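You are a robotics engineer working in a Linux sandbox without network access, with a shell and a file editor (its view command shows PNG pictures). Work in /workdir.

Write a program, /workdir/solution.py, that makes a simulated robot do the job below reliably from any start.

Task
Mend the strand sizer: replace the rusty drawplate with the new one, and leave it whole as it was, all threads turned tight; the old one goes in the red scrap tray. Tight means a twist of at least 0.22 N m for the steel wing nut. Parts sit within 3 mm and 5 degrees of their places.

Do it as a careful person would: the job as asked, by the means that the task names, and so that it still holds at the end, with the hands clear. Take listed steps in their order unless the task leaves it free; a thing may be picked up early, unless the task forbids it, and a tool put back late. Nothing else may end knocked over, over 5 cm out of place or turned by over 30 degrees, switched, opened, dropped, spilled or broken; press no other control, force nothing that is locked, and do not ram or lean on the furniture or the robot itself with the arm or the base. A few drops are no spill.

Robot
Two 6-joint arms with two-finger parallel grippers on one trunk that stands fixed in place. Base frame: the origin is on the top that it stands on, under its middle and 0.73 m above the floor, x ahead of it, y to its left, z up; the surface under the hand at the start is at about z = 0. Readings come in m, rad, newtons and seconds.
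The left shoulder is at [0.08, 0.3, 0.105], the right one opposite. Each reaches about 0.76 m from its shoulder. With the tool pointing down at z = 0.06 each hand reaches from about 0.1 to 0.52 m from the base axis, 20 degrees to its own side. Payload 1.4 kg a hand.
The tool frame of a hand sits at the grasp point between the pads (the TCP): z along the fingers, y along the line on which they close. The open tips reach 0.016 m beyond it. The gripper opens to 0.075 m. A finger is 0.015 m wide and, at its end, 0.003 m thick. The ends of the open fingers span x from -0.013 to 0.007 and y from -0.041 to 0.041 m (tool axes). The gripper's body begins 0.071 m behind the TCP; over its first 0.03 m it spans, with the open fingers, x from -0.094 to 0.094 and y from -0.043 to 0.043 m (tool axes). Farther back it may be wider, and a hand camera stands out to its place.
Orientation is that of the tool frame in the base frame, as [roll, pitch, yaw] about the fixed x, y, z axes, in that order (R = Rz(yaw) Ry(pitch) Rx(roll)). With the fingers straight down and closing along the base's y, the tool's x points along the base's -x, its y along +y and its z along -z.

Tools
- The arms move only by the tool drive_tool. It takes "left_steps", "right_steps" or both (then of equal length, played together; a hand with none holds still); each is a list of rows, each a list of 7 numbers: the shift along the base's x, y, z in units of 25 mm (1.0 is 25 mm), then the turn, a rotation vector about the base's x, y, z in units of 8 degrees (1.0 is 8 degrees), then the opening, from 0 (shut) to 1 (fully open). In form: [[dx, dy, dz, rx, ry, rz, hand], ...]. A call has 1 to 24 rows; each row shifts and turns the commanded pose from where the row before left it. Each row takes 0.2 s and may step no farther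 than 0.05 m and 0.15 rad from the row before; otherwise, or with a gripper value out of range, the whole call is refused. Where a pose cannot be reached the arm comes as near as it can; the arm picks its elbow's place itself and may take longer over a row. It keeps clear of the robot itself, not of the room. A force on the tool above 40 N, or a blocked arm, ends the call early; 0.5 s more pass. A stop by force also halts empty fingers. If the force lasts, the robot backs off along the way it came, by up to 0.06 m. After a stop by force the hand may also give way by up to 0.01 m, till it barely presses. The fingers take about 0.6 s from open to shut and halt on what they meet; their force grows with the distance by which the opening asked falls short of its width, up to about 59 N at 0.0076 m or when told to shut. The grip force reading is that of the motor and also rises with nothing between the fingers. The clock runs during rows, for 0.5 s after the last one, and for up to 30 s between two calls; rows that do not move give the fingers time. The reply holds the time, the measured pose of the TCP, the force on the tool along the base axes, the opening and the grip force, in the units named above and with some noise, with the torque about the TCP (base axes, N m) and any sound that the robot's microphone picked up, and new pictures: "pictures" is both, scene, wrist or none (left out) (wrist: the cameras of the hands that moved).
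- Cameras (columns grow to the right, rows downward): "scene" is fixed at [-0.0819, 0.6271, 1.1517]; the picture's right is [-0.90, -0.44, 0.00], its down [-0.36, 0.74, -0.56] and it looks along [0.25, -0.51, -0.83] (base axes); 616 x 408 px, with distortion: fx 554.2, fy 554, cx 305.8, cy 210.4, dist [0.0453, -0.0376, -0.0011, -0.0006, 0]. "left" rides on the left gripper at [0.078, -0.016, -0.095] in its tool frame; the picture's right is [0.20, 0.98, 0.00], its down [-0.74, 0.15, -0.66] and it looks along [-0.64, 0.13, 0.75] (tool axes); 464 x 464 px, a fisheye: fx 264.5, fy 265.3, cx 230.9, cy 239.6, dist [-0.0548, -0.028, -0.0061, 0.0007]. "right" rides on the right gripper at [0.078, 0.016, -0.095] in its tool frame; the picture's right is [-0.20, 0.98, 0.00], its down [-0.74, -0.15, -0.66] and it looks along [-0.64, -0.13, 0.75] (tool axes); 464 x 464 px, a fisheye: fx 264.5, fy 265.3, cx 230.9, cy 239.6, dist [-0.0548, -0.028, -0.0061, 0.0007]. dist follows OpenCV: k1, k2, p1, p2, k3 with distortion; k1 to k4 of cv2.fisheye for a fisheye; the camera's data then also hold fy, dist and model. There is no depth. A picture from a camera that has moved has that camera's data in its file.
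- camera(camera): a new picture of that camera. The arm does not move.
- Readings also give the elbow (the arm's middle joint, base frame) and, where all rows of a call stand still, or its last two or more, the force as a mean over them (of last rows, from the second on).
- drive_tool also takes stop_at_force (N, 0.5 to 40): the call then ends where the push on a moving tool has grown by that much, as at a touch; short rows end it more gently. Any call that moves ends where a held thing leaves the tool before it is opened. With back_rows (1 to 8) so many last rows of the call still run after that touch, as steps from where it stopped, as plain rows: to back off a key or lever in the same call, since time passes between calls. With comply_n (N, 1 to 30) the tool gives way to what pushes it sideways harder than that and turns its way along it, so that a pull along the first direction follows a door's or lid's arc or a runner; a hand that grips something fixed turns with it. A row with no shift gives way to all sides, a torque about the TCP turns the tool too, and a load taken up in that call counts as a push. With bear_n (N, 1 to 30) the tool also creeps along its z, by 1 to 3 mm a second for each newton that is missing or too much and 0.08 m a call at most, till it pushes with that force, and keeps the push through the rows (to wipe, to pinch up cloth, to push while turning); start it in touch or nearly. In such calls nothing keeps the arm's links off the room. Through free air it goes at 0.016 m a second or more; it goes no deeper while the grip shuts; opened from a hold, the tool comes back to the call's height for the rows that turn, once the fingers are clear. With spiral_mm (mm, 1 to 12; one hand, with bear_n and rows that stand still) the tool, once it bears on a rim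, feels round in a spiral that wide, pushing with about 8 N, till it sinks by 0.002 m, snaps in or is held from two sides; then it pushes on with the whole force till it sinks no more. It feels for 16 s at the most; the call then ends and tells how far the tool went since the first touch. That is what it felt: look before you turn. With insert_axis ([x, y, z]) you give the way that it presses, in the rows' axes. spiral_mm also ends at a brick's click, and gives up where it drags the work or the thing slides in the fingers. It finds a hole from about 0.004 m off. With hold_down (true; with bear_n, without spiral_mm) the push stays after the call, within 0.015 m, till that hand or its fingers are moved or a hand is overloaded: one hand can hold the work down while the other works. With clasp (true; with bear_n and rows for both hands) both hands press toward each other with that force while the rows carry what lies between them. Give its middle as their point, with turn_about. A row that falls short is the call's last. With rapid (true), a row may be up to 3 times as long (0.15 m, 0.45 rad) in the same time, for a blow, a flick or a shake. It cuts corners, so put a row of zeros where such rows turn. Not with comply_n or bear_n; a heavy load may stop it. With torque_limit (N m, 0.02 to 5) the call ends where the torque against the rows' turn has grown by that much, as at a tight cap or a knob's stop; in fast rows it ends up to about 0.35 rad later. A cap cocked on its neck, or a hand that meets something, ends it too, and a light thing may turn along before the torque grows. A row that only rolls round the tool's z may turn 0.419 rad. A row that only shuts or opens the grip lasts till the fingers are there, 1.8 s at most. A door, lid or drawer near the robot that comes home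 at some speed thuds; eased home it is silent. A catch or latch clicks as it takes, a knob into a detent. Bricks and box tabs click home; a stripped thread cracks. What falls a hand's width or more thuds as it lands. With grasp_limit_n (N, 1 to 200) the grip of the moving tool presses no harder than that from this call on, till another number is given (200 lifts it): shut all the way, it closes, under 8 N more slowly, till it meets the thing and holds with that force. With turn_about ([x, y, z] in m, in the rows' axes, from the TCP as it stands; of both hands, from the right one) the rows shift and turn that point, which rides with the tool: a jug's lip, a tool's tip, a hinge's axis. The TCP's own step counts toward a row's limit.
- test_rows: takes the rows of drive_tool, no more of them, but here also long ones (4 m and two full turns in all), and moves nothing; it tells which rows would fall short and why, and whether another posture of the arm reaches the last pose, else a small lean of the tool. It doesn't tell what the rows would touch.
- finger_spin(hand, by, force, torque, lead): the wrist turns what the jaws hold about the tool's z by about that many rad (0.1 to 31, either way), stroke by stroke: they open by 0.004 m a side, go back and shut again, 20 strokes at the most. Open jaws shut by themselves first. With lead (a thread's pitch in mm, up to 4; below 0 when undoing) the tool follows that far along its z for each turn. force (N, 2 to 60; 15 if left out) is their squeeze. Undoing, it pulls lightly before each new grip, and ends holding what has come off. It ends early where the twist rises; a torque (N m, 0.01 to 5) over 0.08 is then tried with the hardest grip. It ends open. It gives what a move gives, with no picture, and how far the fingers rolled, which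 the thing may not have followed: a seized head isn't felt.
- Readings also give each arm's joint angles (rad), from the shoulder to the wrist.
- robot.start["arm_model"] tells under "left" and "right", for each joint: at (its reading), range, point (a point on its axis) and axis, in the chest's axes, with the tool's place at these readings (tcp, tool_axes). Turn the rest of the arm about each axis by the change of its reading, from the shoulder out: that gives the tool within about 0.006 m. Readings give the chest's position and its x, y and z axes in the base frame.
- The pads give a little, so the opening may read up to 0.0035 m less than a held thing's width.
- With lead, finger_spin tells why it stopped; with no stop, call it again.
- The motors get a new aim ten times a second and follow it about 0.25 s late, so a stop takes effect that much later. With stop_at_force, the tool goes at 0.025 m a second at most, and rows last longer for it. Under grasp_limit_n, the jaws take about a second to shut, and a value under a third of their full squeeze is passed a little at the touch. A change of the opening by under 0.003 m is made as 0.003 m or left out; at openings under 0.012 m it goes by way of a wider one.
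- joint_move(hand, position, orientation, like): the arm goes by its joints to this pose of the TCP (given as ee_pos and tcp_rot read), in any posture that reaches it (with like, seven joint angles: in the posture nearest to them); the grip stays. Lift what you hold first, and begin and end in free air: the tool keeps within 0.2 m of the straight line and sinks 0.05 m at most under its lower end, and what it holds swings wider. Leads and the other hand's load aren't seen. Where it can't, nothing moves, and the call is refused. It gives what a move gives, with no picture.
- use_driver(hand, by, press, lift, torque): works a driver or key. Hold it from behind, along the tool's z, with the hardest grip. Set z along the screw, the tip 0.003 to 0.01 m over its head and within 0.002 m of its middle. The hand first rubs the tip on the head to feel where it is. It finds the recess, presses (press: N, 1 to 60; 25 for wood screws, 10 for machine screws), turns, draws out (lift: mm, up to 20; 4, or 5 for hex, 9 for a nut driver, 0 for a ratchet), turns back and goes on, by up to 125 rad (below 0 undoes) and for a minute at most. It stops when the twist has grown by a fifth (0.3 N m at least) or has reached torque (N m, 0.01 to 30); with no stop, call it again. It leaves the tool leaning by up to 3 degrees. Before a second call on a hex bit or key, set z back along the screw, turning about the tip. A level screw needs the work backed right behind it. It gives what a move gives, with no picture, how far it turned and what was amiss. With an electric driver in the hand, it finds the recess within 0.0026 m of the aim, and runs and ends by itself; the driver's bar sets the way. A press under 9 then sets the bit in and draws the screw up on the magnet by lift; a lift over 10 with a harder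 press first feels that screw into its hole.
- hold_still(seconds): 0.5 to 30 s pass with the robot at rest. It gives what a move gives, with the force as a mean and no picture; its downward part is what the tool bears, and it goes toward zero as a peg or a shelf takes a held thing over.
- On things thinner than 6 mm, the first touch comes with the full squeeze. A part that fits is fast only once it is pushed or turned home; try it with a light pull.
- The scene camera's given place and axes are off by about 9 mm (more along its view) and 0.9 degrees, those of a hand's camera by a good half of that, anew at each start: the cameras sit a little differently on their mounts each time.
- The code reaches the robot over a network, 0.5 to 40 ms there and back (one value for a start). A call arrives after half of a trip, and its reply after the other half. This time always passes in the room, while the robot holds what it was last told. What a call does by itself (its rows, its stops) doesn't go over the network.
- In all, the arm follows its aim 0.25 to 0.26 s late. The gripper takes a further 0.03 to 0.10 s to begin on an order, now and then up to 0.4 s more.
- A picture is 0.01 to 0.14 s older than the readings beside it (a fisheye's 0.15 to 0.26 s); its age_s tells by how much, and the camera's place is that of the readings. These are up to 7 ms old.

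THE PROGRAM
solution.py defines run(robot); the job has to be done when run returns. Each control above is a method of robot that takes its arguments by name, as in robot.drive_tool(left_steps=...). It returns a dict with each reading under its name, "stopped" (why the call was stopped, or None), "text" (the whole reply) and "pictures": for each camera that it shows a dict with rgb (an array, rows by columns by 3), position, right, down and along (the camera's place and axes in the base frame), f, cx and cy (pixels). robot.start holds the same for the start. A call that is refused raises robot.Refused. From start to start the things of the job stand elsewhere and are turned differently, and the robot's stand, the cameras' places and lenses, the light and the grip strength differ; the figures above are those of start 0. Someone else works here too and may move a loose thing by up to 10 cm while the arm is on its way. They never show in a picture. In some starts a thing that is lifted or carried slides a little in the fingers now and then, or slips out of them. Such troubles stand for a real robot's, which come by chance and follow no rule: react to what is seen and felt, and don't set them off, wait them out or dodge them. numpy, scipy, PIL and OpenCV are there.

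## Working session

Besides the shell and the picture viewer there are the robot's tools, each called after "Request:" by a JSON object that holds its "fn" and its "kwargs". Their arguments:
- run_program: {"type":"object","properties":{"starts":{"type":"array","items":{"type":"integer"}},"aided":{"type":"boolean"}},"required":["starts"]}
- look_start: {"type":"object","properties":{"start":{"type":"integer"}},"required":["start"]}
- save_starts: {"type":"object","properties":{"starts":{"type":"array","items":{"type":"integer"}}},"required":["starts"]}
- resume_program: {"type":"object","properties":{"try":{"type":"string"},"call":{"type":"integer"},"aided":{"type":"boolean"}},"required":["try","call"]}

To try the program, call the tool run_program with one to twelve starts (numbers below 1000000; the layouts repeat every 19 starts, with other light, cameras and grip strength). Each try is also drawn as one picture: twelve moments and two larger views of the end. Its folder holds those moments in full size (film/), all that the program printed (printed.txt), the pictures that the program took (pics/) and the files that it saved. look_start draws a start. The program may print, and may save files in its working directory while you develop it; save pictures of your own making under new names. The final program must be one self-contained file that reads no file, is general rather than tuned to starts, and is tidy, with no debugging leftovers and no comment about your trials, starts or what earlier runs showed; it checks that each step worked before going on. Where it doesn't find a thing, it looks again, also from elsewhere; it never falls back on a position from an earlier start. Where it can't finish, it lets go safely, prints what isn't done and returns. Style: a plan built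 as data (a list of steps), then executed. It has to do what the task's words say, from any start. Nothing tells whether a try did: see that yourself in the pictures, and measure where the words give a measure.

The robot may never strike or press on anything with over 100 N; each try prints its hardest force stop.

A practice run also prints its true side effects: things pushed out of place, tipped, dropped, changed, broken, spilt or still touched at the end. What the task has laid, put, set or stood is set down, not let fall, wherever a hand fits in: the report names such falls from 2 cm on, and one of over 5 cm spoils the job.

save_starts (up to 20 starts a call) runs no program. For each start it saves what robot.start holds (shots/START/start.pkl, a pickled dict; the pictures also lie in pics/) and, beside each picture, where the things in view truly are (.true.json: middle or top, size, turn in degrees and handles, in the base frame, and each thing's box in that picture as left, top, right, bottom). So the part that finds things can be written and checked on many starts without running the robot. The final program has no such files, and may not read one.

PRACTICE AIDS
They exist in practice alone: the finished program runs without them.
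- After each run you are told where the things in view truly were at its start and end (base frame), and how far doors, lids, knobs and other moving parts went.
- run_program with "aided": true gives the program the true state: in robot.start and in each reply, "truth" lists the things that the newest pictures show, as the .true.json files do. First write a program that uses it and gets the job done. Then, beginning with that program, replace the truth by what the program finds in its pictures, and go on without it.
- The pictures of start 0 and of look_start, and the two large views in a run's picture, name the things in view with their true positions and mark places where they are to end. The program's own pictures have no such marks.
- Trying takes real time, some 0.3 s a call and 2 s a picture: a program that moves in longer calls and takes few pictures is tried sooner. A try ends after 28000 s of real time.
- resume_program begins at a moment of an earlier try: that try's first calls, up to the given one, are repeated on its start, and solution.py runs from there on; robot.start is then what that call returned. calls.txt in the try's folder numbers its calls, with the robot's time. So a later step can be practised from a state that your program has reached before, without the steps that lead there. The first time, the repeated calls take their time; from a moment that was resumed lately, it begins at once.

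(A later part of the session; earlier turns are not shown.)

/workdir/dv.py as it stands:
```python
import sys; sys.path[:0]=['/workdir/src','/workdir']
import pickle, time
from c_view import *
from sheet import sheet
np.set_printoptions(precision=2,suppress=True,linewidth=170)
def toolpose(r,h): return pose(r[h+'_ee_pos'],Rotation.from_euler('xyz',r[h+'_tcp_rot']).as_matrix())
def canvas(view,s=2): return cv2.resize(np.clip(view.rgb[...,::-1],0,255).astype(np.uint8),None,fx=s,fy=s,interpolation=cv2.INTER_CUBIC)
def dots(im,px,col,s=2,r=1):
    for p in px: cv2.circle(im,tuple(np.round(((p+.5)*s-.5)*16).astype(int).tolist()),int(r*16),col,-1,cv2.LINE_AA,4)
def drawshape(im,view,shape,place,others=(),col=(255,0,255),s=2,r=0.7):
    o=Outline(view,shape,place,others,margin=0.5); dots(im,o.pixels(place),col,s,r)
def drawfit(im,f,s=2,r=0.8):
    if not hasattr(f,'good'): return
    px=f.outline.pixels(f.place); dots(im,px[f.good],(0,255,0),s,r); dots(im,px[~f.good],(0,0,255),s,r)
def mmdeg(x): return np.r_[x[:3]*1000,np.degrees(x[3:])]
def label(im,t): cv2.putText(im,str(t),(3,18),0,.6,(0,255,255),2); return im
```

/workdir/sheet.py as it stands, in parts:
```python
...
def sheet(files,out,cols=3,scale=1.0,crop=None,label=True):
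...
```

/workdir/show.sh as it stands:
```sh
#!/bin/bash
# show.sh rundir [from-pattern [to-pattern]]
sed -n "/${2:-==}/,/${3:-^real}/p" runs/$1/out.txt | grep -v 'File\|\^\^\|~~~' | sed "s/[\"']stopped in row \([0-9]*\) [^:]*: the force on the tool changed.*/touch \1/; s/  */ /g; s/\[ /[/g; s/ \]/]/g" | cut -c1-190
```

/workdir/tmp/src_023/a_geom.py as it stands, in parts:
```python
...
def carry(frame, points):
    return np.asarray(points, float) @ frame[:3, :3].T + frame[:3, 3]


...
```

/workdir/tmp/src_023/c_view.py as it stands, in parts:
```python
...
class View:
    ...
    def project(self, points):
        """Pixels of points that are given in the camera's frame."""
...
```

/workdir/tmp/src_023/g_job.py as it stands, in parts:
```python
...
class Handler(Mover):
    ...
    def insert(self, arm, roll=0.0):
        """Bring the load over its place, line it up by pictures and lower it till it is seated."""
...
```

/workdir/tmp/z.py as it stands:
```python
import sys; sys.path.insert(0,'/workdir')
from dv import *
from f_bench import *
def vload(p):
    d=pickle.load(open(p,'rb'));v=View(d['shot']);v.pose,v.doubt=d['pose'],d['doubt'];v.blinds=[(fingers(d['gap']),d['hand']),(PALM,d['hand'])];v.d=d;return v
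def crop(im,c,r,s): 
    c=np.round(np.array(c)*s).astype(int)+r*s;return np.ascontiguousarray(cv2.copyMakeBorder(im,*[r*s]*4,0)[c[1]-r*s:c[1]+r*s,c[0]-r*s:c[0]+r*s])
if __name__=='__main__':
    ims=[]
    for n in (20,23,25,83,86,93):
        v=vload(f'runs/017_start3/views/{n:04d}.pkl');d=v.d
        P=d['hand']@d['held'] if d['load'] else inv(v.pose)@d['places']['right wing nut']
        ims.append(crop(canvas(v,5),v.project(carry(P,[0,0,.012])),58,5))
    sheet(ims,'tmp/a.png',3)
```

Request:
{"fn": "run_program", "kwargs": {"starts": [76,77,78,79,80,81,82,83,84,85,86,87], "aided": true}}

```text
start 76: the program ran to its end; ended at 526 s after 319 calls; force stops 0; side effects: none; picture: runs/023_start76/film.png
truly, at the start (base frame, m): new drawplate middle [0.23, -0.29, 0.034], turned -90.0 degrees; green clamp bar middle [0.23, -0.04, 0.088], turned -90.0 degrees; brass collar middle [0.23, 0.034, 0.103], turned -90.0 degrees; brass collar middle [0.23, -0.114, 0.103], turned -90.0 degrees; steel wing nut middle [0.23, 0.034, 0.122], turned -90.0 degrees; steel wing nut middle [0.23, -0.114, 0.122], turned -90.0 degrees; rusty drawplate middle [0.23, -0.04, 0.052], turned -90.0 degrees; sizer scrap top [0.25, 0.22, 0.004], turned -90.0 degrees; red scrap tray middle [0.25, 0.22, 0.015], turned -90.0 degrees; leaflet middle [0.525, -0.066, 0.133], turned -109.0 degrees; narrow key stave middle [0.335, 0.72, 0.073], turned 180.0 degrees
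truly, at the end (base frame, m): new drawplate middle [0.23, -0.04, 0.052], turned -90.0 degrees; green clamp bar middle [0.131, -0.04, 0.008], turned -90.0 degrees; brass collar middle [0.131, 0.13, 0.007], turned -90.0 degrees; brass collar middle [0.309, -0.212, 0.007], turned -120.0 degrees; steel wing nut middle [0.33, 0.05, 0.012], turned -59.0 degrees; steel wing nut middle [0.331, -0.111, 0.012], turned -120.0 degrees; rusty drawplate middle [0.233, 0.222, 0.005], turned -90.0 degrees; sizer scrap top [0.25, 0.22, 0.004], turned -90.0 degrees; red scrap tray middle [0.25, 0.22, 0.015], turned -90.0 degrees; leaflet middle [0.525, -0.066, 0.133], turned -109.0 degrees; narrow key stave middle [0.335, 0.72, 0.073], turned 180.0 degrees
GAVE UP 7 put_on new plate

start 77: the program ran to its end; ended at 875 s after 529 calls; force stops 0; side effects: none; picture: runs/023_start77/film.png
truly, at the start (base frame, m): new drawplate middle [0.23, -0.29, 0.034], turned -90.0 degrees; green clamp bar middle [0.23, -0.04, 0.088], turned -90.0 degrees; brass collar middle [0.23, 0.034, 0.103], turned -90.0 degrees; brass collar middle [0.23, -0.114, 0.103], turned -90.0 degrees; steel wing nut middle [0.23, 0.034, 0.122], turned -90.0 degrees; steel wing nut middle [0.23, -0.114, 0.122], turned -90.0 degrees; rusty drawplate middle [0.23, -0.04, 0.052], turned -90.0 degrees; sizer scrap top [0.25, 0.22, 0.004], turned -90.0 degrees; red scrap tray middle [0.25, 0.22, 0.015], turned -90.0 degrees; leaflet middle [0.521, -0.058, 0.133], turned -109.0 degrees; narrow key stave middle [0.335, 0.72, 0.073], turned 180.0 degrees
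truly, at the end (base frame, m): new drawplate middle [0.23, -0.04, 0.052], turned -90.0 degrees; green clamp bar middle [0.231, -0.04, 0.088], turned -90.0 degrees; brass collar middle [0.229, 0.034, 0.103], turned -85.0 degrees; brass collar middle [0.23, -0.115, 0.103], turned -134.0 degrees; steel wing nut middle [0.23, 0.034, 0.122], turned 7.0 degrees; steel wing nut middle [0.23, -0.114, 0.122], turned -79.0 degrees; rusty drawplate middle [0.232, 0.222, 0.005], turned -89.0 degrees; sizer scrap top [0.25, 0.22, 0.004], turned -90.0 degrees; red scrap tray middle [0.25, 0.22, 0.015], turned -90.0 degrees; leaflet middle [0.521, -0.058, 0.133], turned -109.0 degrees

start 78: the program ran to its end; ended at 148 s after 79 calls; force stops 0; side effects: sizer nut1 is still touched; picture: runs/023_start78/film.png
truly, at the start (base frame, m): new drawplate middle [0.28, -0.19, 0.034], turned -90.0 degrees; green clamp bar middle [0.28, 0.06, 0.088], turned -90.0 degrees; brass collar middle [0.28, 0.134, 0.103], turned -90.0 degrees; brass collar middle [0.28, -0.014, 0.103], turned -90.0 degrees; steel wing nut middle [0.28, 0.134, 0.122], turned -90.0 degrees; steel wing nut middle [0.28, -0.014, 0.122], turned -90.0 degrees; rusty drawplate middle [0.28, 0.06, 0.052], turned -90.0 degrees; sizer scrap top [0.3, 0.32, 0.004], turned -90.0 degrees; red scrap tray middle [0.3, 0.32, 0.015], turned -90.0 degrees; leaflet middle [0.592, -0.07, 0.133], turned -71.0 degrees
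truly, at the end (base frame, m): new drawplate middle [0.28, -0.19, 0.034], turned -90.0 degrees; green clamp bar middle [0.28, 0.06, 0.088], turned -90.0 degrees; brass collar middle [0.28, 0.134, 0.103], turned -90.0 degrees; brass collar middle [0.28, -0.014, 0.103], turned -90.0 degrees; steel wing nut middle [0.28, 0.134, 0.122], turned -90.0 degrees; steel wing nut middle [0.281, -0.013, 0.147], turned -56.0 degrees; rusty drawplate middle [0.28, 0.06, 0.052], turned -90.0 degrees; sizer scrap top [0.3, 0.32, 0.004], turned -90.0 degrees; red scrap tray middle [0.3, 0.32, 0.015], turned -90.0 degrees; leaflet middle [0.592, -0.07, 0.133], turned -71.0 degrees
FAILED TypeError('Handler.stance() takes 3 positional arguments but 4 were given')

start 79: the program ran to its end; ended at 280 s after 151 calls; force stops 0; side effects: sizer nut0 is still touched; picture: runs/023_start79/film.png
truly, at the start (base frame, m): new drawplate middle [0.23, -0.29, 0.034], turned -90.0 degrees; green clamp bar middle [0.23, -0.04, 0.088], turned -90.0 degrees; steel wing nut middle [0.23, 0.034, 0.122], turned -90.0 degrees; steel wing nut middle [0.23, -0.114, 0.122], turned -90.0 degrees; rusty drawplate middle [0.23, -0.04, 0.052], turned -90.0 degrees; sizer scrap top [0.25, 0.22, 0.004], turned -90.0 degrees; red scrap tray middle [0.25, 0.22, 0.015], turned -90.0 degrees; leaflet middle [0.49, -0.01, 0.133], turned -89.0 degrees; narrow key stave middle [0.335, 0.72, 0.073], turned 180.0 degrees
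truly, at the end (base frame, m): new drawplate middle [0.23, -0.29, 0.034], turned -90.0 degrees; green clamp bar middle [0.23, -0.04, 0.088], turned -90.0 degrees; brass collar middle [0.23, 0.034, 0.103], turned -90.0 degrees; brass collar middle [0.23, -0.114, 0.103], turned -90.0 degrees; steel wing nut middle [0.229, 0.034, 0.149], turned 15.0 degrees; steel wing nut middle [0.321, -0.193, 0.012], turned -120.0 degrees; rusty drawplate middle [0.23, -0.04, 0.052], turned -90.0 degrees; sizer scrap top [0.25, 0.22, 0.004], turned -90.0 degrees; red scrap tray middle [0.25, 0.22, 0.015], turned -90.0 degrees; leaflet middle [0.49, -0.01, 0.133], turned -89.0 degrees
FAILED TypeError('Handler.stance() takes 3 positional arguments but 4 were given')

start 80: the program ran to its end; ended at 1062 s after 706 calls; force stops 3, the hardest at 60 N; side effects: none; picture: runs/023_start80/film.png
truly, at the start (base frame, m): new drawplate middle [0.28, -0.24, 0.034], turned -90.0 degrees; green clamp bar middle [0.28, 0.01, 0.088], turned -90.0 degrees; brass collar middle [0.28, 0.084, 0.103], turned -90.0 degrees; brass collar middle [0.28, -0.064, 0.103], turned -90.0 degrees; steel wing nut middle [0.28, 0.084, 0.122], turned -90.0 degrees; steel wing nut middle [0.28, -0.064, 0.122], turned -90.0 degrees; rusty drawplate middle [0.28, 0.01, 0.052], turned -90.0 degrees; sizer scrap top [0.3, 0.27, 0.004], turned -90.0 degrees; red scrap tray middle [0.3, 0.27, 0.015], turned -90.0 degrees; leaflet middle [0.538, 0.068, 0.133], turned -110.0 degrees
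truly, at the end (base frame, m): new drawplate middle [0.28, 0.009, 0.052], turned -90.0 degrees; green clamp bar middle [0.28, 0.01, 0.088], turned -90.0 degrees; brass collar middle [0.28, 0.085, 0.103], turned -13.0 degrees; brass collar middle [0.28, -0.065, 0.103], turned 151.0 degrees; steel wing nut middle [0.28, 0.084, 0.122], turned -171.0 degrees; steel wing nut middle [0.28, -0.064, 0.122], turned -83.0 degrees; rusty drawplate middle [0.284, 0.274, 0.005], turned -86.0 degrees; sizer scrap top [0.3, 0.27, 0.004], turned -90.0 degrees; red scrap tray middle [0.3, 0.27, 0.015], turned -90.0 degrees; leaflet middle [0.538, 0.068, 0.133], turned -110.0 degrees
GAVE UP 5 take_off clamp bar
GAVE UP 7 put_on new plate

start 81: the program ran to its end; ended at 345 s after 171 calls; force stops 0; side effects: sizer collar0 is still touched; picture: runs/023_start81/film.png
truly, at the start (base frame, m): new drawplate middle [0.28, -0.24, 0.034], turned -90.0 degrees; green clamp bar middle [0.28, 0.01, 0.088], turned -90.0 degrees; brass collar middle [0.28, 0.084, 0.103], turned -90.0 degrees; brass collar middle [0.28, -0.064, 0.103], turned -90.0 degrees; steel wing nut middle [0.28, 0.084, 0.122], turned -90.0 degrees; steel wing nut middle [0.28, -0.064, 0.122], turned -90.0 degrees; sizer scrap top [0.3, 0.27, 0.004], turned -90.0 degrees; red scrap tray middle [0.3, 0.27, 0.015], turned -90.0 degrees; leaflet middle [0.594, 0.038, 0.133], turned -100.0 degrees
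truly, at the end (base frame, m): new drawplate middle [0.28, -0.24, 0.034], turned -90.0 degrees; green clamp bar middle [0.28, 0.01, 0.088], turned -90.0 degrees; brass collar middle [0.28, 0.083, 0.141], turned -90.0 degrees; brass collar middle [0.28, -0.064, 0.103], turned -90.0 degrees; steel wing nut middle [0.384, 0.102, 0.012], turned -54.0 degrees; steel wing nut middle [0.378, -0.083, 0.012], turned -115.0 degrees; sizer scrap top [0.3, 0.27, 0.004], turned -90.0 degrees; red scrap tray middle [0.3, 0.27, 0.015], turned -90.0 degrees; leaflet middle [0.594, 0.038, 0.133], turned -100.0 degrees
FAILED TypeError('Handler.stance() takes 3 positional arguments but 4 were given')

start 82: the program ran to its end; ended at 166 s after 77 calls; force stops 0; side effects: sizer nut1 is still touched; picture: runs/023_start82/film.png
truly, at the start (base frame, m): new drawplate middle [0.23, -0.29, 0.034], turned -90.0 degrees; green clamp bar middle [0.23, -0.04, 0.088], turned -90.0 degrees; brass collar middle [0.23, 0.034, 0.103], turned -90.0 degrees; brass collar middle [0.23, -0.114, 0.103], turned -90.0 degrees; steel wing nut middle [0.23, 0.034, 0.122], turned -90.0 degrees; steel wing nut middle [0.23, -0.114, 0.122], turned -90.0 degrees; rusty drawplate middle [0.23, -0.04, 0.052], turned -90.0 degrees; sizer scrap top [0.25, 0.22, 0.004], turned -90.0 degrees; red scrap tray middle [0.25, 0.22, 0.015], turned -90.0 degrees; leaflet middle [0.502, -0.111, 0.133], turned -74.0 degrees; narrow key stave middle [0.335, 0.72, 0.073], turned 180.0 degrees
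truly, at the end (base frame, m): new drawplate middle [0.23, -0.29, 0.034], turned -90.0 degrees; green clamp bar middle [0.23, -0.04, 0.088], turned -90.0 degrees; brass collar middle [0.23, 0.034, 0.103], turned -90.0 degrees; brass collar middle [0.23, -0.114, 0.103], turned -90.0 degrees; steel wing nut middle [0.23, 0.034, 0.122], turned -90.0 degrees; steel wing nut middle [0.231, -0.114, 0.146], turned -58.0 degrees; rusty drawplate middle [0.23, -0.04, 0.052], turned -90.0 degrees; sizer scrap top [0.25, 0.22, 0.004], turned -90.0 degrees; red scrap tray middle [0.25, 0.22, 0.015], turned -90.0 degrees; leaflet middle [0.502, -0.111, 0.133], turned -74.0 degrees; narrow key stave middle [0.335, 0.72, 0.073], turned 180.0 degrees
FAILED TypeError('Handler.stance() takes 3 positional arguments but 4 were given')

start 83: the program ran to its end; ended at 1554 s after 991 calls; force stops 0; side effects: none; picture: runs/023_start83/film.png
truly, at the start (base frame, m): new drawplate middle [0.23, -0.34, 0.034], turned -90.0 degrees; green clamp bar middle [0.23, -0.09, 0.088], turned -90.0 degrees; brass collar middle [0.23, -0.016, 0.103], turned -90.0 degrees; brass collar middle [0.23, -0.164, 0.103], turned -90.0 degrees; steel wing nut middle [0.23, -0.016, 0.122], turned -90.0 degrees; steel wing nut middle [0.23, -0.164, 0.122], turned -90.0 degrees; rusty drawplate middle [0.23, -0.09, 0.052], turned -90.0 degrees; sizer scrap top [0.25, 0.17, 0.004], turned -90.0 degrees; red scrap tray middle [0.25, 0.17, 0.015], turned -90.0 degrees; leaflet middle [0.493, -0.006, 0.133], turned -101.0 degrees; narrow key stave middle [0.335, 0.67, 0.073], turned 180.0 degrees
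truly, at the end (base frame, m): new drawplate middle [0.335, -0.148, 0.011], turned -22.0 degrees; green clamp bar middle [0.36, -0.489, 0.008], turned 120.0 degrees; brass collar middle [0.379, 0.018, 0.007], turned -136.0 degrees; brass collar middle [0.229, -0.164, 0.087], turned 164.0 degrees; steel wing nut middle [0.23, -0.016, 0.122], turned 28.0 degrees; steel wing nut middle [0.23, -0.164, 0.122], turned -55.0 degrees; rusty drawplate middle [0.23, -0.09, 0.052], turned -90.0 degrees; sizer scrap top [0.25, 0.17, 0.004], turned -90.0 degrees; red scrap tray middle [0.25, 0.17, 0.015], turned -90.0 degrees; narrow key stave middle [0.335, 0.67, 0.073], turned 180.0 degrees; leaflet middle [0.504, -0.007, 0.133], turned -98.0 degrees; narrow key stave middle [0.335, 0.765, 0.073], turned 180.0 degrees
GAVE UP 5 take_off clamp bar
GAVE UP 6 scrap rusty plate
GAVE UP 8 put_on clamp bar
GAVE UP 10 put_on left collar

start 84: the program ran to its end; ended at 276 s after 146 calls; force stops 0; side effects: sizer nut0 is still touched; picture: runs/023_start84/film.png
truly, at the start (base frame, m): new drawplate middle [0.28, -0.29, 0.034], turned -90.0 degrees; green clamp bar middle [0.28, -0.04, 0.088], turned -90.0 degrees; brass collar middle [0.28, 0.034, 0.103], turned -90.0 degrees; brass collar middle [0.28, -0.114, 0.103], turned -90.0 degrees; steel wing nut middle [0.28, 0.034, 0.122], turned -90.0 degrees; steel wing nut middle [0.28, -0.114, 0.122], turned -90.0 degrees; rusty drawplate middle [0.28, -0.04, 0.052], turned -90.0 degrees; sizer scrap top [0.3, 0.22, 0.004], turned -90.0 degrees; red scrap tray middle [0.3, 0.22, 0.015], turned -90.0 degrees; leaflet middle [0.545, -0.004, 0.133], turned -79.0 degrees; narrow key stave middle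 [0.385, 0.72, 0.073], turned 180.0 degrees
truly, at the end (base frame, m): new drawplate middle [0.28, -0.29, 0.034], turned -90.0 degrees; green clamp bar middle [0.28, -0.04, 0.088], turned -90.0 degrees; brass collar middle [0.28, 0.034, 0.103], turned -90.0 degrees; brass collar middle [0.28, -0.114, 0.103], turned -90.0 degrees; steel wing nut middle [0.281, 0.033, 0.149], turned 21.0 degrees; steel wing nut middle [0.39, -0.112, 0.012], turned -120.0 degrees; rusty drawplate middle [0.28, -0.04, 0.052], turned -90.0 degrees; sizer scrap top [0.3, 0.22, 0.004], turned -90.0 degrees; red scrap tray middle [0.3, 0.22, 0.015], turned -90.0 degrees; leaflet middle [0.545, -0.004, 0.133], turned -79.0 degrees
FAILED TypeError('Handler.stance() takes 3 positional arguments but 4 were given')

start 85: the program ran to its end; ended at 1383 s after 846 calls; force stops 0; side effects: none; picture: runs/023_start85/film.png
truly, at the start (base frame, m): new drawplate middle [0.28, -0.19, 0.034], turned -90.0 degrees; green clamp bar middle [0.28, 0.06, 0.088], turned -90.0 degrees; brass collar middle [0.28, 0.134, 0.103], turned -90.0 degrees; brass collar middle [0.28, -0.014, 0.103], turned -90.0 degrees; steel wing nut middle [0.28, 0.134, 0.122], turned -90.0 degrees; steel wing nut middle [0.28, -0.014, 0.122], turned -90.0 degrees; rusty drawplate middle [0.28, 0.06, 0.052], turned -90.0 degrees; sizer scrap top [0.3, 0.32, 0.004], turned -90.0 degrees; red scrap tray middle [0.3, 0.32, 0.015], turned -90.0 degrees; leaflet middle [0.565, 0.17, 0.133], turned -74.0 degrees
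truly, at the end (base frame, m): new drawplate middle [0.28, 0.059, 0.052], turned -90.0 degrees; green clamp bar middle [0.28, 0.061, 0.088], turned -90.0 degrees; brass collar middle [0.28, 0.135, 0.103], turned 175.0 degrees; brass collar middle [0.281, -0.014, 0.103], turned -129.0 degrees; steel wing nut middle [0.28, 0.134, 0.122], turned 14.0 degrees; steel wing nut middle [0.28, -0.014, 0.122], turned -4.0 degrees; rusty drawplate middle [0.281, 0.32, 0.005], turned 91.0 degrees; sizer scrap top [0.3, 0.32, 0.004], turned -90.0 degrees; red scrap tray middle [0.3, 0.32, 0.015], turned -90.0 degrees; leaflet middle [0.565, 0.17, 0.133], turned -74.0 degrees

start 86: the program ran to its end; ended at 315 s after 171 calls; force stops 0; side effects: sizer collar0 is still touched; picture: runs/023_start86/film.png
truly, at the start (base frame, m): new drawplate middle [0.28, -0.29, 0.034], turned -90.0 degrees; green clamp bar middle [0.28, -0.04, 0.088], turned -90.0 degrees; brass collar middle [0.28, 0.034, 0.103], turned -90.0 degrees; brass collar middle [0.28, -0.114, 0.103], turned -90.0 degrees; steel wing nut middle [0.28, 0.034, 0.122], turned -90.0 degrees; steel wing nut middle [0.28, -0.114, 0.122], turned -90.0 degrees; rusty drawplate middle [0.28, -0.04, 0.052], turned -90.0 degrees; sizer scrap top [0.3, 0.22, 0.004], turned -90.0 degrees; red scrap tray middle [0.3, 0.22, 0.015], turned -90.0 degrees; leaflet middle [0.542, -0.168, 0.133], turned -95.0 degrees; narrow key stave middle [0.385, 0.72, 0.073], turned 180.0 degrees
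truly, at the end (base frame, m): new drawplate middle [0.28, -0.29, 0.034], turned -90.0 degrees; green clamp bar middle [0.28, -0.04, 0.088], turned -90.0 degrees; brass collar middle [0.281, 0.033, 0.14], turned -90.0 degrees; brass collar middle [0.28, -0.114, 0.103], turned -90.0 degrees; steel wing nut middle [0.382, 0.059, 0.012], turned -91.0 degrees; steel wing nut middle [0.391, -0.082, 0.012], turned -120.0 degrees; rusty drawplate middle [0.28, -0.04, 0.052], turned -90.0 degrees; sizer scrap top [0.3, 0.22, 0.004], turned -90.0 degrees; red scrap tray middle [0.3, 0.22, 0.015], turned -90.0 degrees; leaflet middle [0.542, -0.168, 0.133], turned -95.0 degrees
FAILED TypeError('Handler.stance() takes 3 positional arguments but 4 were given')

start 87: the program ran to its end; ended at 927 s after 515 calls; force stops 0; side effects: none; picture: runs/023_start87/film.png
truly, at the start (base frame, m): new drawplate middle [0.18, -0.39, 0.034], turned -90.0 degrees; green clamp bar middle [0.18, -0.14, 0.088], turned -90.0 degrees; brass collar middle [0.18, -0.066, 0.103], turned -90.0 degrees; brass collar middle [0.18, -0.214, 0.103], turned -90.0 degrees; steel wing nut middle [0.18, -0.066, 0.122], turned -90.0 degrees; steel wing nut middle [0.18, -0.214, 0.122], turned -90.0 degrees; rusty drawplate middle [0.18, -0.14, 0.052], turned -90.0 degrees; sizer scrap top [0.2, 0.12, 0.004], turned -90.0 degrees; leaflet middle [0.429, -0.275, 0.133], turned -82.0 degrees; red scrap tray middle [0.2, 0.12, 0.015], turned -90.0 degrees; narrow key stave middle [0.285, 0.62, 0.073], turned 180.0 degrees; narrow key stave middle [0.285, 0.715, 0.073], turned 180.0 degrees
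truly, at the end (base frame, m): new drawplate middle [0.18, -0.141, 0.052], turned -90.0 degrees; green clamp bar middle [0.18, -0.141, 0.088], turned -90.0 degrees; brass collar middle [0.18, -0.067, 0.103], turned -115.0 degrees; brass collar middle [0.18, -0.215, 0.103], turned -144.0 degrees; steel wing nut middle [0.18, -0.066, 0.122], turned -54.0 degrees; steel wing nut middle [0.18, -0.214, 0.122], turned 104.0 degrees; rusty drawplate middle [0.184, 0.119, 0.005], turned -88.0 degrees; sizer scrap top [0.2, 0.12, 0.004], turned -90.0 degrees; leaflet middle [0.429, -0.275, 0.133], turned -82.0 degrees; red scrap tray middle [0.2, 0.12, 0.015], turned -90.0 degrees
```

```bash
cd /workdir; for s in 76 77 80 83 85 87; do echo "--- $s"; grep -n '^==\|Trouble\|LET GO\|TIP\|GAVE\|Error' runs/023_start$s/out.txt | cut -c1-140; done
```

```text
--- 76
2:== 0 survey None call 0 t=0 real 0
24:== 1 unscrew right wing nut call 21 t=41.2 real 124
79:== 2 unscrew left wing nut call 88 t=161.0 real 480
134:== 3 take_off left collar call 154 t=296.4 real 837
160:== 4 take_off right collar call 175 t=323.5 real 903
187:== 5 take_off clamp bar call 197 t=357.8 real 980
211:== 6 scrap rusty plate call 219 t=382.8 real 1038
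236:== 7 put_on new plate call 245 t=425.4 real 1141
267:Trouble: the new plate does not sit in its place
279:Trouble: the new plate is not where it was
294:Trouble: no hand gets at the new plate
295:Trouble: no hand gets at the new plate
296:Trouble: no hand gets at the new plate
297:Trouble: no hand gets at the new plate
298:Trouble: no hand gets at the new plate
299:Trouble: no hand gets at the new plate
300:GAVE UP
--- 77
2:== 0 survey None call 0 t=0 real 0
24:== 1 unscrew right wing nut call 22 t=41.5 real 118
79:== 2 unscrew left wing nut call 91 t=163.6 real 479
135:== 3 take_off left collar call 160 t=312.3 real 857
161:== 4 take_off right collar call 181 t=339.1 real 921
188:== 5 take_off clamp bar call 205 t=377.8 real 1005
197:Trouble: the clamp bar has slipped out of the fingers
229:== 6 scrap rusty plate call 245 t=431.1 real 1125
254:== 7 put_on new plate call 272 t=474.2 real 1232
285:Trouble: the new plate does not sit in its place
293:== 8 put_on clamp bar call 309 t=524.6 real 1361
323:== 9 put_on right collar call 337 t=554.9 real 1443
353:== 10 put_on left collar call 360 t=584.5 real 1524
384:== 11 screw_on left wing nut call 389 t=616.6 real 1597
443:== 12 screw_on right wing nut call 456 t=753.1 real 1913
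504:== 13 withdraw None call 527 t=868.5 real 2202
--- 80
2:== 0 survey None call 0 t=0 real 0
24:== 1 unscrew right wing nut call 21 t=40.0 real 116
69:LET GO right wing nut row 11
71:Trouble: the right wing nut has slipped out of the fingers
93:== 2 unscrew left wing nut call 100 t=185.6 real 533
149:== 3 take_off left collar call 167 t=316.6 real 851
175:== 4 take_off right collar call 189 t=344.4 real 918
202:== 5 take_off clamp bar call 212 t=379.5 real 1000
215:Trouble: there is no bare place for the clamp bar
216:Trouble: there is no bare place for the clamp bar
217:Trouble: there is no bare place for the clamp bar
218:Trouble: there is no bare place for the clamp bar
219:Trouble: there is no bare place for the clamp bar
220:Trouble: there is no bare place for the clamp bar
221:Trouble: there is no bare place for the clamp bar
222:Trouble: there is no bare place for the clamp bar
223:GAVE UP
224:== 6 scrap rusty plate call 224 t=396.3 real 1048
227:Trouble: the left arm was stopped: stopped in row 2 (left hand): the force on the tool passed its limit at 57 N (the readings are from a
230:Trouble: the left arm was stopped: stopped in row 3 (left hand): the force on the tool passed its limit at 58 N (the readings are from a
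233:Trouble: the left arm was stopped: stopped in row 3 (left hand): the force on the tool passed its limit at 60 N (the readings are from a
269:== 7 put_on new plate call 267 t=466.9 real 1223
296:Trouble: the new plate did not go in
308:Trouble: the new plate did not go in
325:Trouble: the new plate does not sit in its place
342:Trouble: no hand gets at the new plate
343:Trouble: no hand gets at the new plate
344:Trouble: no hand gets at the new plate
345:Trouble: no hand gets at the new plate
346:Trouble: no hand gets at the new plate
347:GAVE UP
348:== 8 put_on clamp bar call 353 t=568.3 real 1494
378:== 9 put_on right collar call 380 t=600.4 real 1560
393:LET GO right collar row 6
395:Trouble: the right collar has slipped out of the fingers
472:== 10 put_on left collar call 462 t=707.7 real 1827
503:== 11 screw_on left wing nut call 494 t=741.3 real 1909
528:Trouble: the left wing nut did not go in
575:== 12 screw_on right wing nut call 567 t=856.0 real 2197
583:Trouble: the right arm was stopped: stopped in row 3 (right hand): the force on the tool changed by as much as was asked; the commanded 
609:Trouble: the right wing nut did not go in
621:Trouble: the right wing nut did not go in
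697:== 13 withdraw None call 704 t=1057.2 real 2668
--- 83
2:== 0 survey None call 0 t=0 real 0
43:== 1 unscrew right wing nut call 38 t=69.6 real 192
98:== 2 unscrew left wing nut call 105 t=187.0 real 551
142:LET GO left wing nut row 6
144:Trouble: the left wing nut has slipped out of the fingers
193:== 3 take_off left collar call 208 t=373.5 real 1050
209:LET GO left collar row 1
211:Trouble: the left collar has slipped out of the fingers
228:== 4 take_off right collar call 238 t=421.5 real 1148
255:== 5 take_off clamp bar call 260 t=454.1 real 1225
272:TIP clamp bar
274:Trouble: the right arm does not reach a pose
275:Trouble: the right arm finds no way
276:Trouble: the right arm does not reach a pose
277:Trouble: the right arm does not reach a pose
278:Trouble: the right arm does not reach a pose
279:Trouble: the right arm does not reach a pose
280:Trouble: the right arm does not reach a pose
281:Trouble: the right arm does not reach a pose
282:GAVE UP
283:== 6 scrap rusty plate call 285 t=488.6 real 1305
285:Trouble: the right arm finds no way
286:Trouble: the right arm does not reach a pose
287:Trouble: the right arm does not reach a pose
288:Trouble: the right arm does not reach a pose
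289:Trouble: the right arm does not reach a pose
290:Trouble: the right arm does not reach a pose
291:Trouble: the right arm does not reach a pose
292:Trouble: the right arm does not reach a pose
293:GAVE UP
294:== 7 put_on new plate call 292 t=495.1 real 1315
321:Trouble: the new plate did not go in
375:== 8 put_on clamp bar call 362 t=601.8 real 1580
401:Trouble: the clamp bar is not where it was
435:Trouble: the clamp bar is not where it was
514:Trouble: the clamp bar is not where it was
569:Trouble: the clamp bar is not where it was
624:Trouble: the clamp bar is not where it was
678:Trouble: the clamp bar is not where it was
732:Trouble: the clamp bar is not where it was
809:Trouble: the clamp bar is not where it was
810:GAVE UP
811:== 9 put_on right collar call 723 t=1132.2 real 2725
840:Trouble: the right collar does not sit in its place
918:Trouble: the right collar does not sit in its place
926:== 10 put_on left collar call 835 t=1276.9 real 2996
927:Trouble: no hand gets at the left collar
928:Trouble: no hand gets at the left collar
929:Trouble: no hand gets at the left collar
930:Trouble: no hand gets at the left collar
931:Trouble: no hand gets at the left collar
932:Trouble: no hand gets at the left collar
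933:Trouble: no hand gets at the left collar
934:Trouble: no hand gets at the left collar
935:GAVE UP
936:== 11 screw_on left wing nut call 849 t=1291.1 real 3020
994:== 12 screw_on right wing nut call 921 t=1410.3 real 3274
1052:== 13 withdraw None call 989 t=1548.3 real 3604
--- 85
2:== 0 survey None call 0 t=0 real 0
24:== 1 unscrew right wing nut call 21 t=40.8 real 120
68:LET GO right wing nut row 7
70:Trouble: the right wing nut has slipped out of the fingers
120:Trouble: the right wing nut is not where it was
142:Trouble: the right arm was stopped: stopped in row 16 (right hand): the arm was blocked; the commanded pose is now the measured one
222:Trouble: the right wing nut is not where it was
302:== 2 unscrew left wing nut call 282 t=527.6 real 1346
358:== 3 take_off left collar call 352 t=678.4 real 1710
384:== 4 take_off right collar call 373 t=704.7 real 1773
411:== 5 take_off clamp bar call 399 t=740.0 real 1850
436:== 6 scrap rusty plate call 423 t=770.9 real 1920
448:LET GO rusty plate row 0
449:Trouble: the rusty plate has slipped out of the fingers
480:== 7 put_on new plate call 472 t=839.2 real 2092
507:Trouble: the new plate did not go in
518:Trouble: the new plate did not go in
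530:Trouble: the new plate did not go in
547:Trouble: the new plate does not sit in its place
556:== 8 put_on clamp bar call 556 t=929.2 real 2353
587:== 9 put_on right collar call 584 t=961.7 real 2429
618:== 10 put_on left collar call 615 t=996.5 real 2514
633:LET GO left collar row 4
635:Trouble: the left collar has slipped out of the fingers
712:== 11 screw_on left wing nut call 706 t=1111.7 real 2783
773:== 12 screw_on right wing nut call 774 t=1240.2 real 3037
834:== 13 withdraw None call 844 t=1377.7 real 3364
--- 87
2:== 0 survey None call 0 t=0 real 0
24:== 1 unscrew right wing nut call 21 t=39.2 real 126
79:== 2 unscrew left wing nut call 87 t=190.7 real 577
135:== 3 take_off left collar call 156 t=333.6 real 941
161:== 4 take_off right collar call 178 t=367.6 real 1021
187:== 5 take_off clamp bar call 200 t=402.1 real 1103
211:== 6 scrap rusty plate call 222 t=432.6 real 1171
235:== 7 put_on new plate call 247 t=468.4 real 1268
266:Trouble: the new plate does not sit in its place
274:== 8 put_on clamp bar call 290 t=528.5 real 1421
304:== 9 put_on right collar call 317 t=559.8 real 1520
334:== 10 put_on left collar call 347 t=599.0 real 1611
364:== 11 screw_on left wing nut call 376 t=633.1 real 1689
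423:== 12 screw_on right wing nut call 440 t=774.9 real 2036
482:== 13 withdraw None call 513 t=921.7 real 2401
```

```bash
cd /workdir && ./show.sh 023_start76 '== 7' | head -90
```

```text
== 7 put_on new plate call 245 t=425.4 real 1141
 choose #245 t=425.4 new plate right [0. 0. 50.] w 3/24 makeshift 0.00 lean 0 roll 86
 go #247 t=432.6 tool [42.41 376.33 164.53] roll -0 lag [0.7 0.6 -0.3] F [0.4 -0.9 0.4] Tz -0.03 gap 75.0
 go #249 t=437.3 tool [0.12 -252.76 87.8] roll 86 lag [1.1 -1.4 0.5] F [-0.1 0.1 1.6] Tz -0.01 gap 54.6
 look 251 right tool [0.01 -252.76 87.89] located False jump [0. 0. 0. 0. 0. 0.]
 follow #251 t=438.2 new plate True [-0.1 -251.86 6.58 -0. 0. 0.3]
 settle #251 t=438.2 miss 1.6 tool [0.01 -252.76 87.89] roll 86 lag [1. -1.4 0.6] F [0.2 0.4 0.] Tz -0.02 gap 23.8
 look 253 right tool [-1.53 -250.88 57.1] located False jump [0. 0. 0. 0. 0. 0.]
 follow #253 t=440.4 new plate True [-0.32 -250.78 6.64 -0. 0. 0.5]
 settle #254 t=441.5 miss 0.6 tool [-0.14 -250.97 57.1] roll 86 lag [-0.2 -0.6 -0.5] F [1. -0.2 0.6] Tz 0.00 gap 23.8
 grip #255 t=442.6 tool [-0.43 -251.36 57.08] roll 86 lag [-0.5 -1. -0.5] F [0.1 1.3 0.5] Tz -0.01 gap 2.0
 look 257 right tool [1.16 -252.31 82.63] located False jump [0. 0. 0. 0. 0. 0.]
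 felt True held [-0.49 0.68 50.45] change [-0.45 0.01 -0.01 -0.09 0.26 -0.21] at [1.02 -251.66 32.18 -0.02 0.04 0.29]
 truth [('drawplate', 2, -251, 59, -90.0, 1)]
 lift #257 t=444.2 tool [1.16 -252.31 82.63] roll 87 lag [1.1 -2. -0.9] F [-0.3 -0.3 -1.1] Tz 0.01 gap 2.0
 go #260 t=450.5 tool [-44.75 -0.75 139.66] roll 25 lag [0.1 -0.1 -0.8] F [-0.1 -0.7 -0.4] Tz -0.01 gap 2.0
 go #261 t=451.7 tool [0.13 0.26 139.08] roll 32 lag [-0. 0.9 -1.4] F [0.2 -1.2 -1.8] Tz 0.01 gap 2.0
 look 262 right tool [-1.16 0.58 138.67] located True jump [-1.28 0.31 -0.42 0.03 0.22 -0.32]
 felt False held [-0.49 0.68 50.45] change [0. 0. 0. 0. 0. 0.] at [-1.45 1.42 88.22 0.2 0.24 -0.9]
 truth [('drawplate', 1, 1, 115, -91.0, 1)]
 settle #263 t=453.2 miss 0.9 tool [-0.22 -0.75 138.26] roll 33 lag [-0.4 0.8 -0.6] F [-0.1 0.6 -0.5] Tz -0.01 gap 2.0
 look 264 right tool [0.59 -0.65 138.19] located True jump [0.81 0.11 -0.07 0.02 -0.12 -0.]
 felt False held [-0.49 0.68 50.45] change [0. 0. 0. 0. 0. 0.] at [0.5 -0.07 87.74 -0.1 -0.01 -0.07]
 truth [('drawplate', 1, 0, 114, -90.0, 1)]
 settle #267 t=456.2 miss 0.6 tool [0.29 -0.25 134.59] roll 33 lag [1. -0.7 -1.] F [-0.5 -0.4 -1.3] Tz 0.02 gap 2.0
 lower #269 t=458.2 above -2.0 tool [-0.12 -0.65 124.46] roll 33 lag [0.5 -0.9 0.] F [-0.4 0. -0.2] Tz -0.03 gap 2.0
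 ! 271 [touch 4
 lower #271 t=462.0 above 1.3 tool [-0.43 -0.63 76.] roll 33 lag [0. 0. 0.] F [1.2 1.7 0.5] Tz 0.01 gap 2.0
 release #274 t=465.2 tool [1.35 -1.63 115.36] roll 33 lag [1.6 -0. -0.1] F [-0.8 -2.5 -0.8] Tz -0.02 gap 23.8
 look 275 right tool [2. -1.51 113.48] located True jump [0.64 0.13 -1.88 -0. -0.03 -0.05]
 seated #275 t=465.2 new plate False [0. 0. 24.3 0. 0. 0.]
Trouble: the new plate does not sit in its place
 go #278 t=471.1 tool [20.59 -2.09 151.98] roll -56 lag [0.8 -1.3 0.1] F [1.7 1.5 0.5] Tz -0.04 gap 44.0
 look 280 right tool [19.94 -1.52 152.78] located True jump [-0.13 0.09 1. 0.18 0.05 -0.25]
 go #281 t=474.6 tool [12. 16.62 150.11] roll 0 lag [1.5 -0.2 -1.7] F [0.4 -0.2 1.8] Tz -0.03 gap 75.0
 look 282 right tool [12.57 15.34 150.31] located True jump [0.57 -1.27 0.2 -0.1 0.07 -1.33]
 go #283 t=477.1 tool [-8.11 17.76 151.66] roll 58 lag [1.4 -1. -0.1] F [-0.1 -1.7 0.2] Tz -0.02 gap 75.0
 look 284 right tool [-7.44 17.75 151.21] located True jump [0.66 -0.01 -0.44 0.07 -0.05 -0.76]
 identify #284 t=477.1 new plate near [0. 0. 24.3] True merit 1.31 [17.74 -0.65 27.21] tilt 18
 choose #284 t=477.1 new plate right [0. 0. 50.] w 3/24 makeshift 0.00 lean 21 roll 35
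 go #286 t=481.9 tool [-6.67 -2.2 103.28] roll 34 lag [1. -1.5 -0.3] F [-0.2 0.8 1.2] Tz -0.00 gap 75.0
 look 288 right tool [-7.68 -1.69 103.3] located True jump [-0.58 0.2 0.12 -0.05 0.15 0.35]
 follow #288 t=482.8 new plate False [17.74 -0.65 27.21 0.01 -18.36 0.17]
Trouble: the new plate is not where it was
 go #291 t=488.9 tool [21.22 -0.62 151.16] roll -56 lag [1.6 -0.2 -0.6] F [-2.2 -2.6 -0.9] Tz 0.03 gap 44.2
 look 293 right tool [20.83 -0.18 151.15] located True jump [-0.08 0.15 0.01 0.02 -0.01 -0.02]
 go #294 t=492.3 tool [10.89 16.17 151.24] roll 0 lag [0.2 -0.7 -0.5] F [1.2 1.4 0.4] Tz 0.01 gap 75.0
 look 295 right tool [11.56 14.96 151.25] located True jump [0.67 -1.22 0.01 -0.14 0.04 -0.76]
 go #296 t=494.8 tool [-8.38 18.03 151.2] roll 58 lag [1. -0.5 -0.6] F [-0.5 -1.1 -0.2] Tz 0.01 gap 75.0
 look 297 right tool [-6.96 18.13 150.65] located True jump [1.42 0.1 -0.54 0.13 -0.07 -0.88]
 identify #297 t=494.8 new plate near [0. 0. 24.3] False merit 0.00 None
 go #300 t=503.2 tool [11.81 -267.31 133.3] roll -54 lag [1. 0. -0.9] F [1. -0.6 1.8] Tz 0.01 gap 75.0
 look 301 right tool [11.8 -267.31 133.29] located False jump [-0. 0. -0. -0. -0. -0.]
 go #302 t=505.7 tool [19.94 -249.2 133.01] roll -0 lag [0.4 0.1 -1.2] F [-0.8 -0.8 -0.5] Tz -0.02 gap 75.0
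 look 303 right tool [21.1 -248.89 133.8] located True jump [1.16 0.32 0.8 0.11 -0.29 -0.2]
 go #304 t=508.2 tool [10.3 -232.57 132.56] roll 55 lag [1.8 0.6 -1.3] F [-0.5 0.5 0.4] Tz -0.01 gap 75.0
 look 305 right tool [10.3 -232.57 132.56] located False jump [-0. -0. 0. -0. -0. 0.]
 identify #305 t=508.2 new plate near [-0.32 -250.78 6.64] True merit 1.31 [-3.68 -254.3 -16.84] tilt 4
Trouble: no hand gets at the new plate
Trouble: no hand gets at the new plate
Trouble: no hand gets at the new plate
Trouble: no hand gets at the new plate
Trouble: no hand gets at the new plate
Trouble: no hand gets at the new plate
GAVE UP
 go #319 t=526.1 tool [28.48 -299.78 165.7] roll 1 lag [-0.1 -1.3 0.7] F [0.5 -0.2 0.8] Tz 0.02 gap 75.0
real 1369.0980508327484 cpu 67.467993722
```

```bash
cd /workdir && python3 - <<'EOF'
import sys;sys.path.insert(0,'tmp')
from z import *
ims=[]
for s,ns in ((76,(262,275,280,282,284,288)),(87,(279,284,286,288))):
  for n in ns:
    try: v=vload(f'runs/023_start{s}/views/{n:04d}.pkl')
    except Exception as e: print(s,n,e);continue
    ims.append(label(crop(canvas(v,2),v.project(carry(inv(v.pose),[0,0,.06])),110,2),f'{s}/{n}'))
sheet(ims,'tmp/a.png',4)
EOF
ls runs/023_start87/views | tr '\n' ' '
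```

```text
87 279 [Errno 2] No such file or directory: 'runs/023_start87/views/0279.pkl'
87 284 [Errno 2] No such file or directory: 'runs/023_start87/views/0284.pkl'
0008.pkl 0010.pkl 0012.pkl 0017.pkl 0019.pkl 0021.pkl 0025.pkl 0027.pkl 0076.pkl 0080.pkl 0087.pkl 0091.pkl 0094.pkl 0146.pkl 0149.pkl 0156.pkl 0160.pkl 0162.pkl 0166.pkl 0171.pkl 0178.pkl 0183.pkl 0185.pkl 0189.pkl 0193.pkl 0200.pkl 0205.pkl 0207.pkl 0211.pkl 0215.pkl 0222.pkl 0227.pkl 0229.pkl 0234.pkl 0239.pkl 0247.pkl 0253.pkl 0256.pkl 0261.pkl 0266.pkl 0269.pkl 0280.pkl 0286.pkl 0288.pkl 0290.pkl 0294.pkl 0297.pkl 0301.pkl 0304.pkl 0306.pkl 0317.pkl 0322.pkl 0324.pkl 0328.pkl 0333.pkl 0335.pkl 0347.pkl 0352.pkl 0354.pkl 0358.pkl 0362.pkl 0364.pkl 0376.pkl 0380.pkl 0383.pkl 0387.pkl 0390.pkl 0392.pkl 0440.pkl 0444.pkl 0447.pkl 0454.pkl 0457.pkl 0460.pkl 0513.pkl 
```

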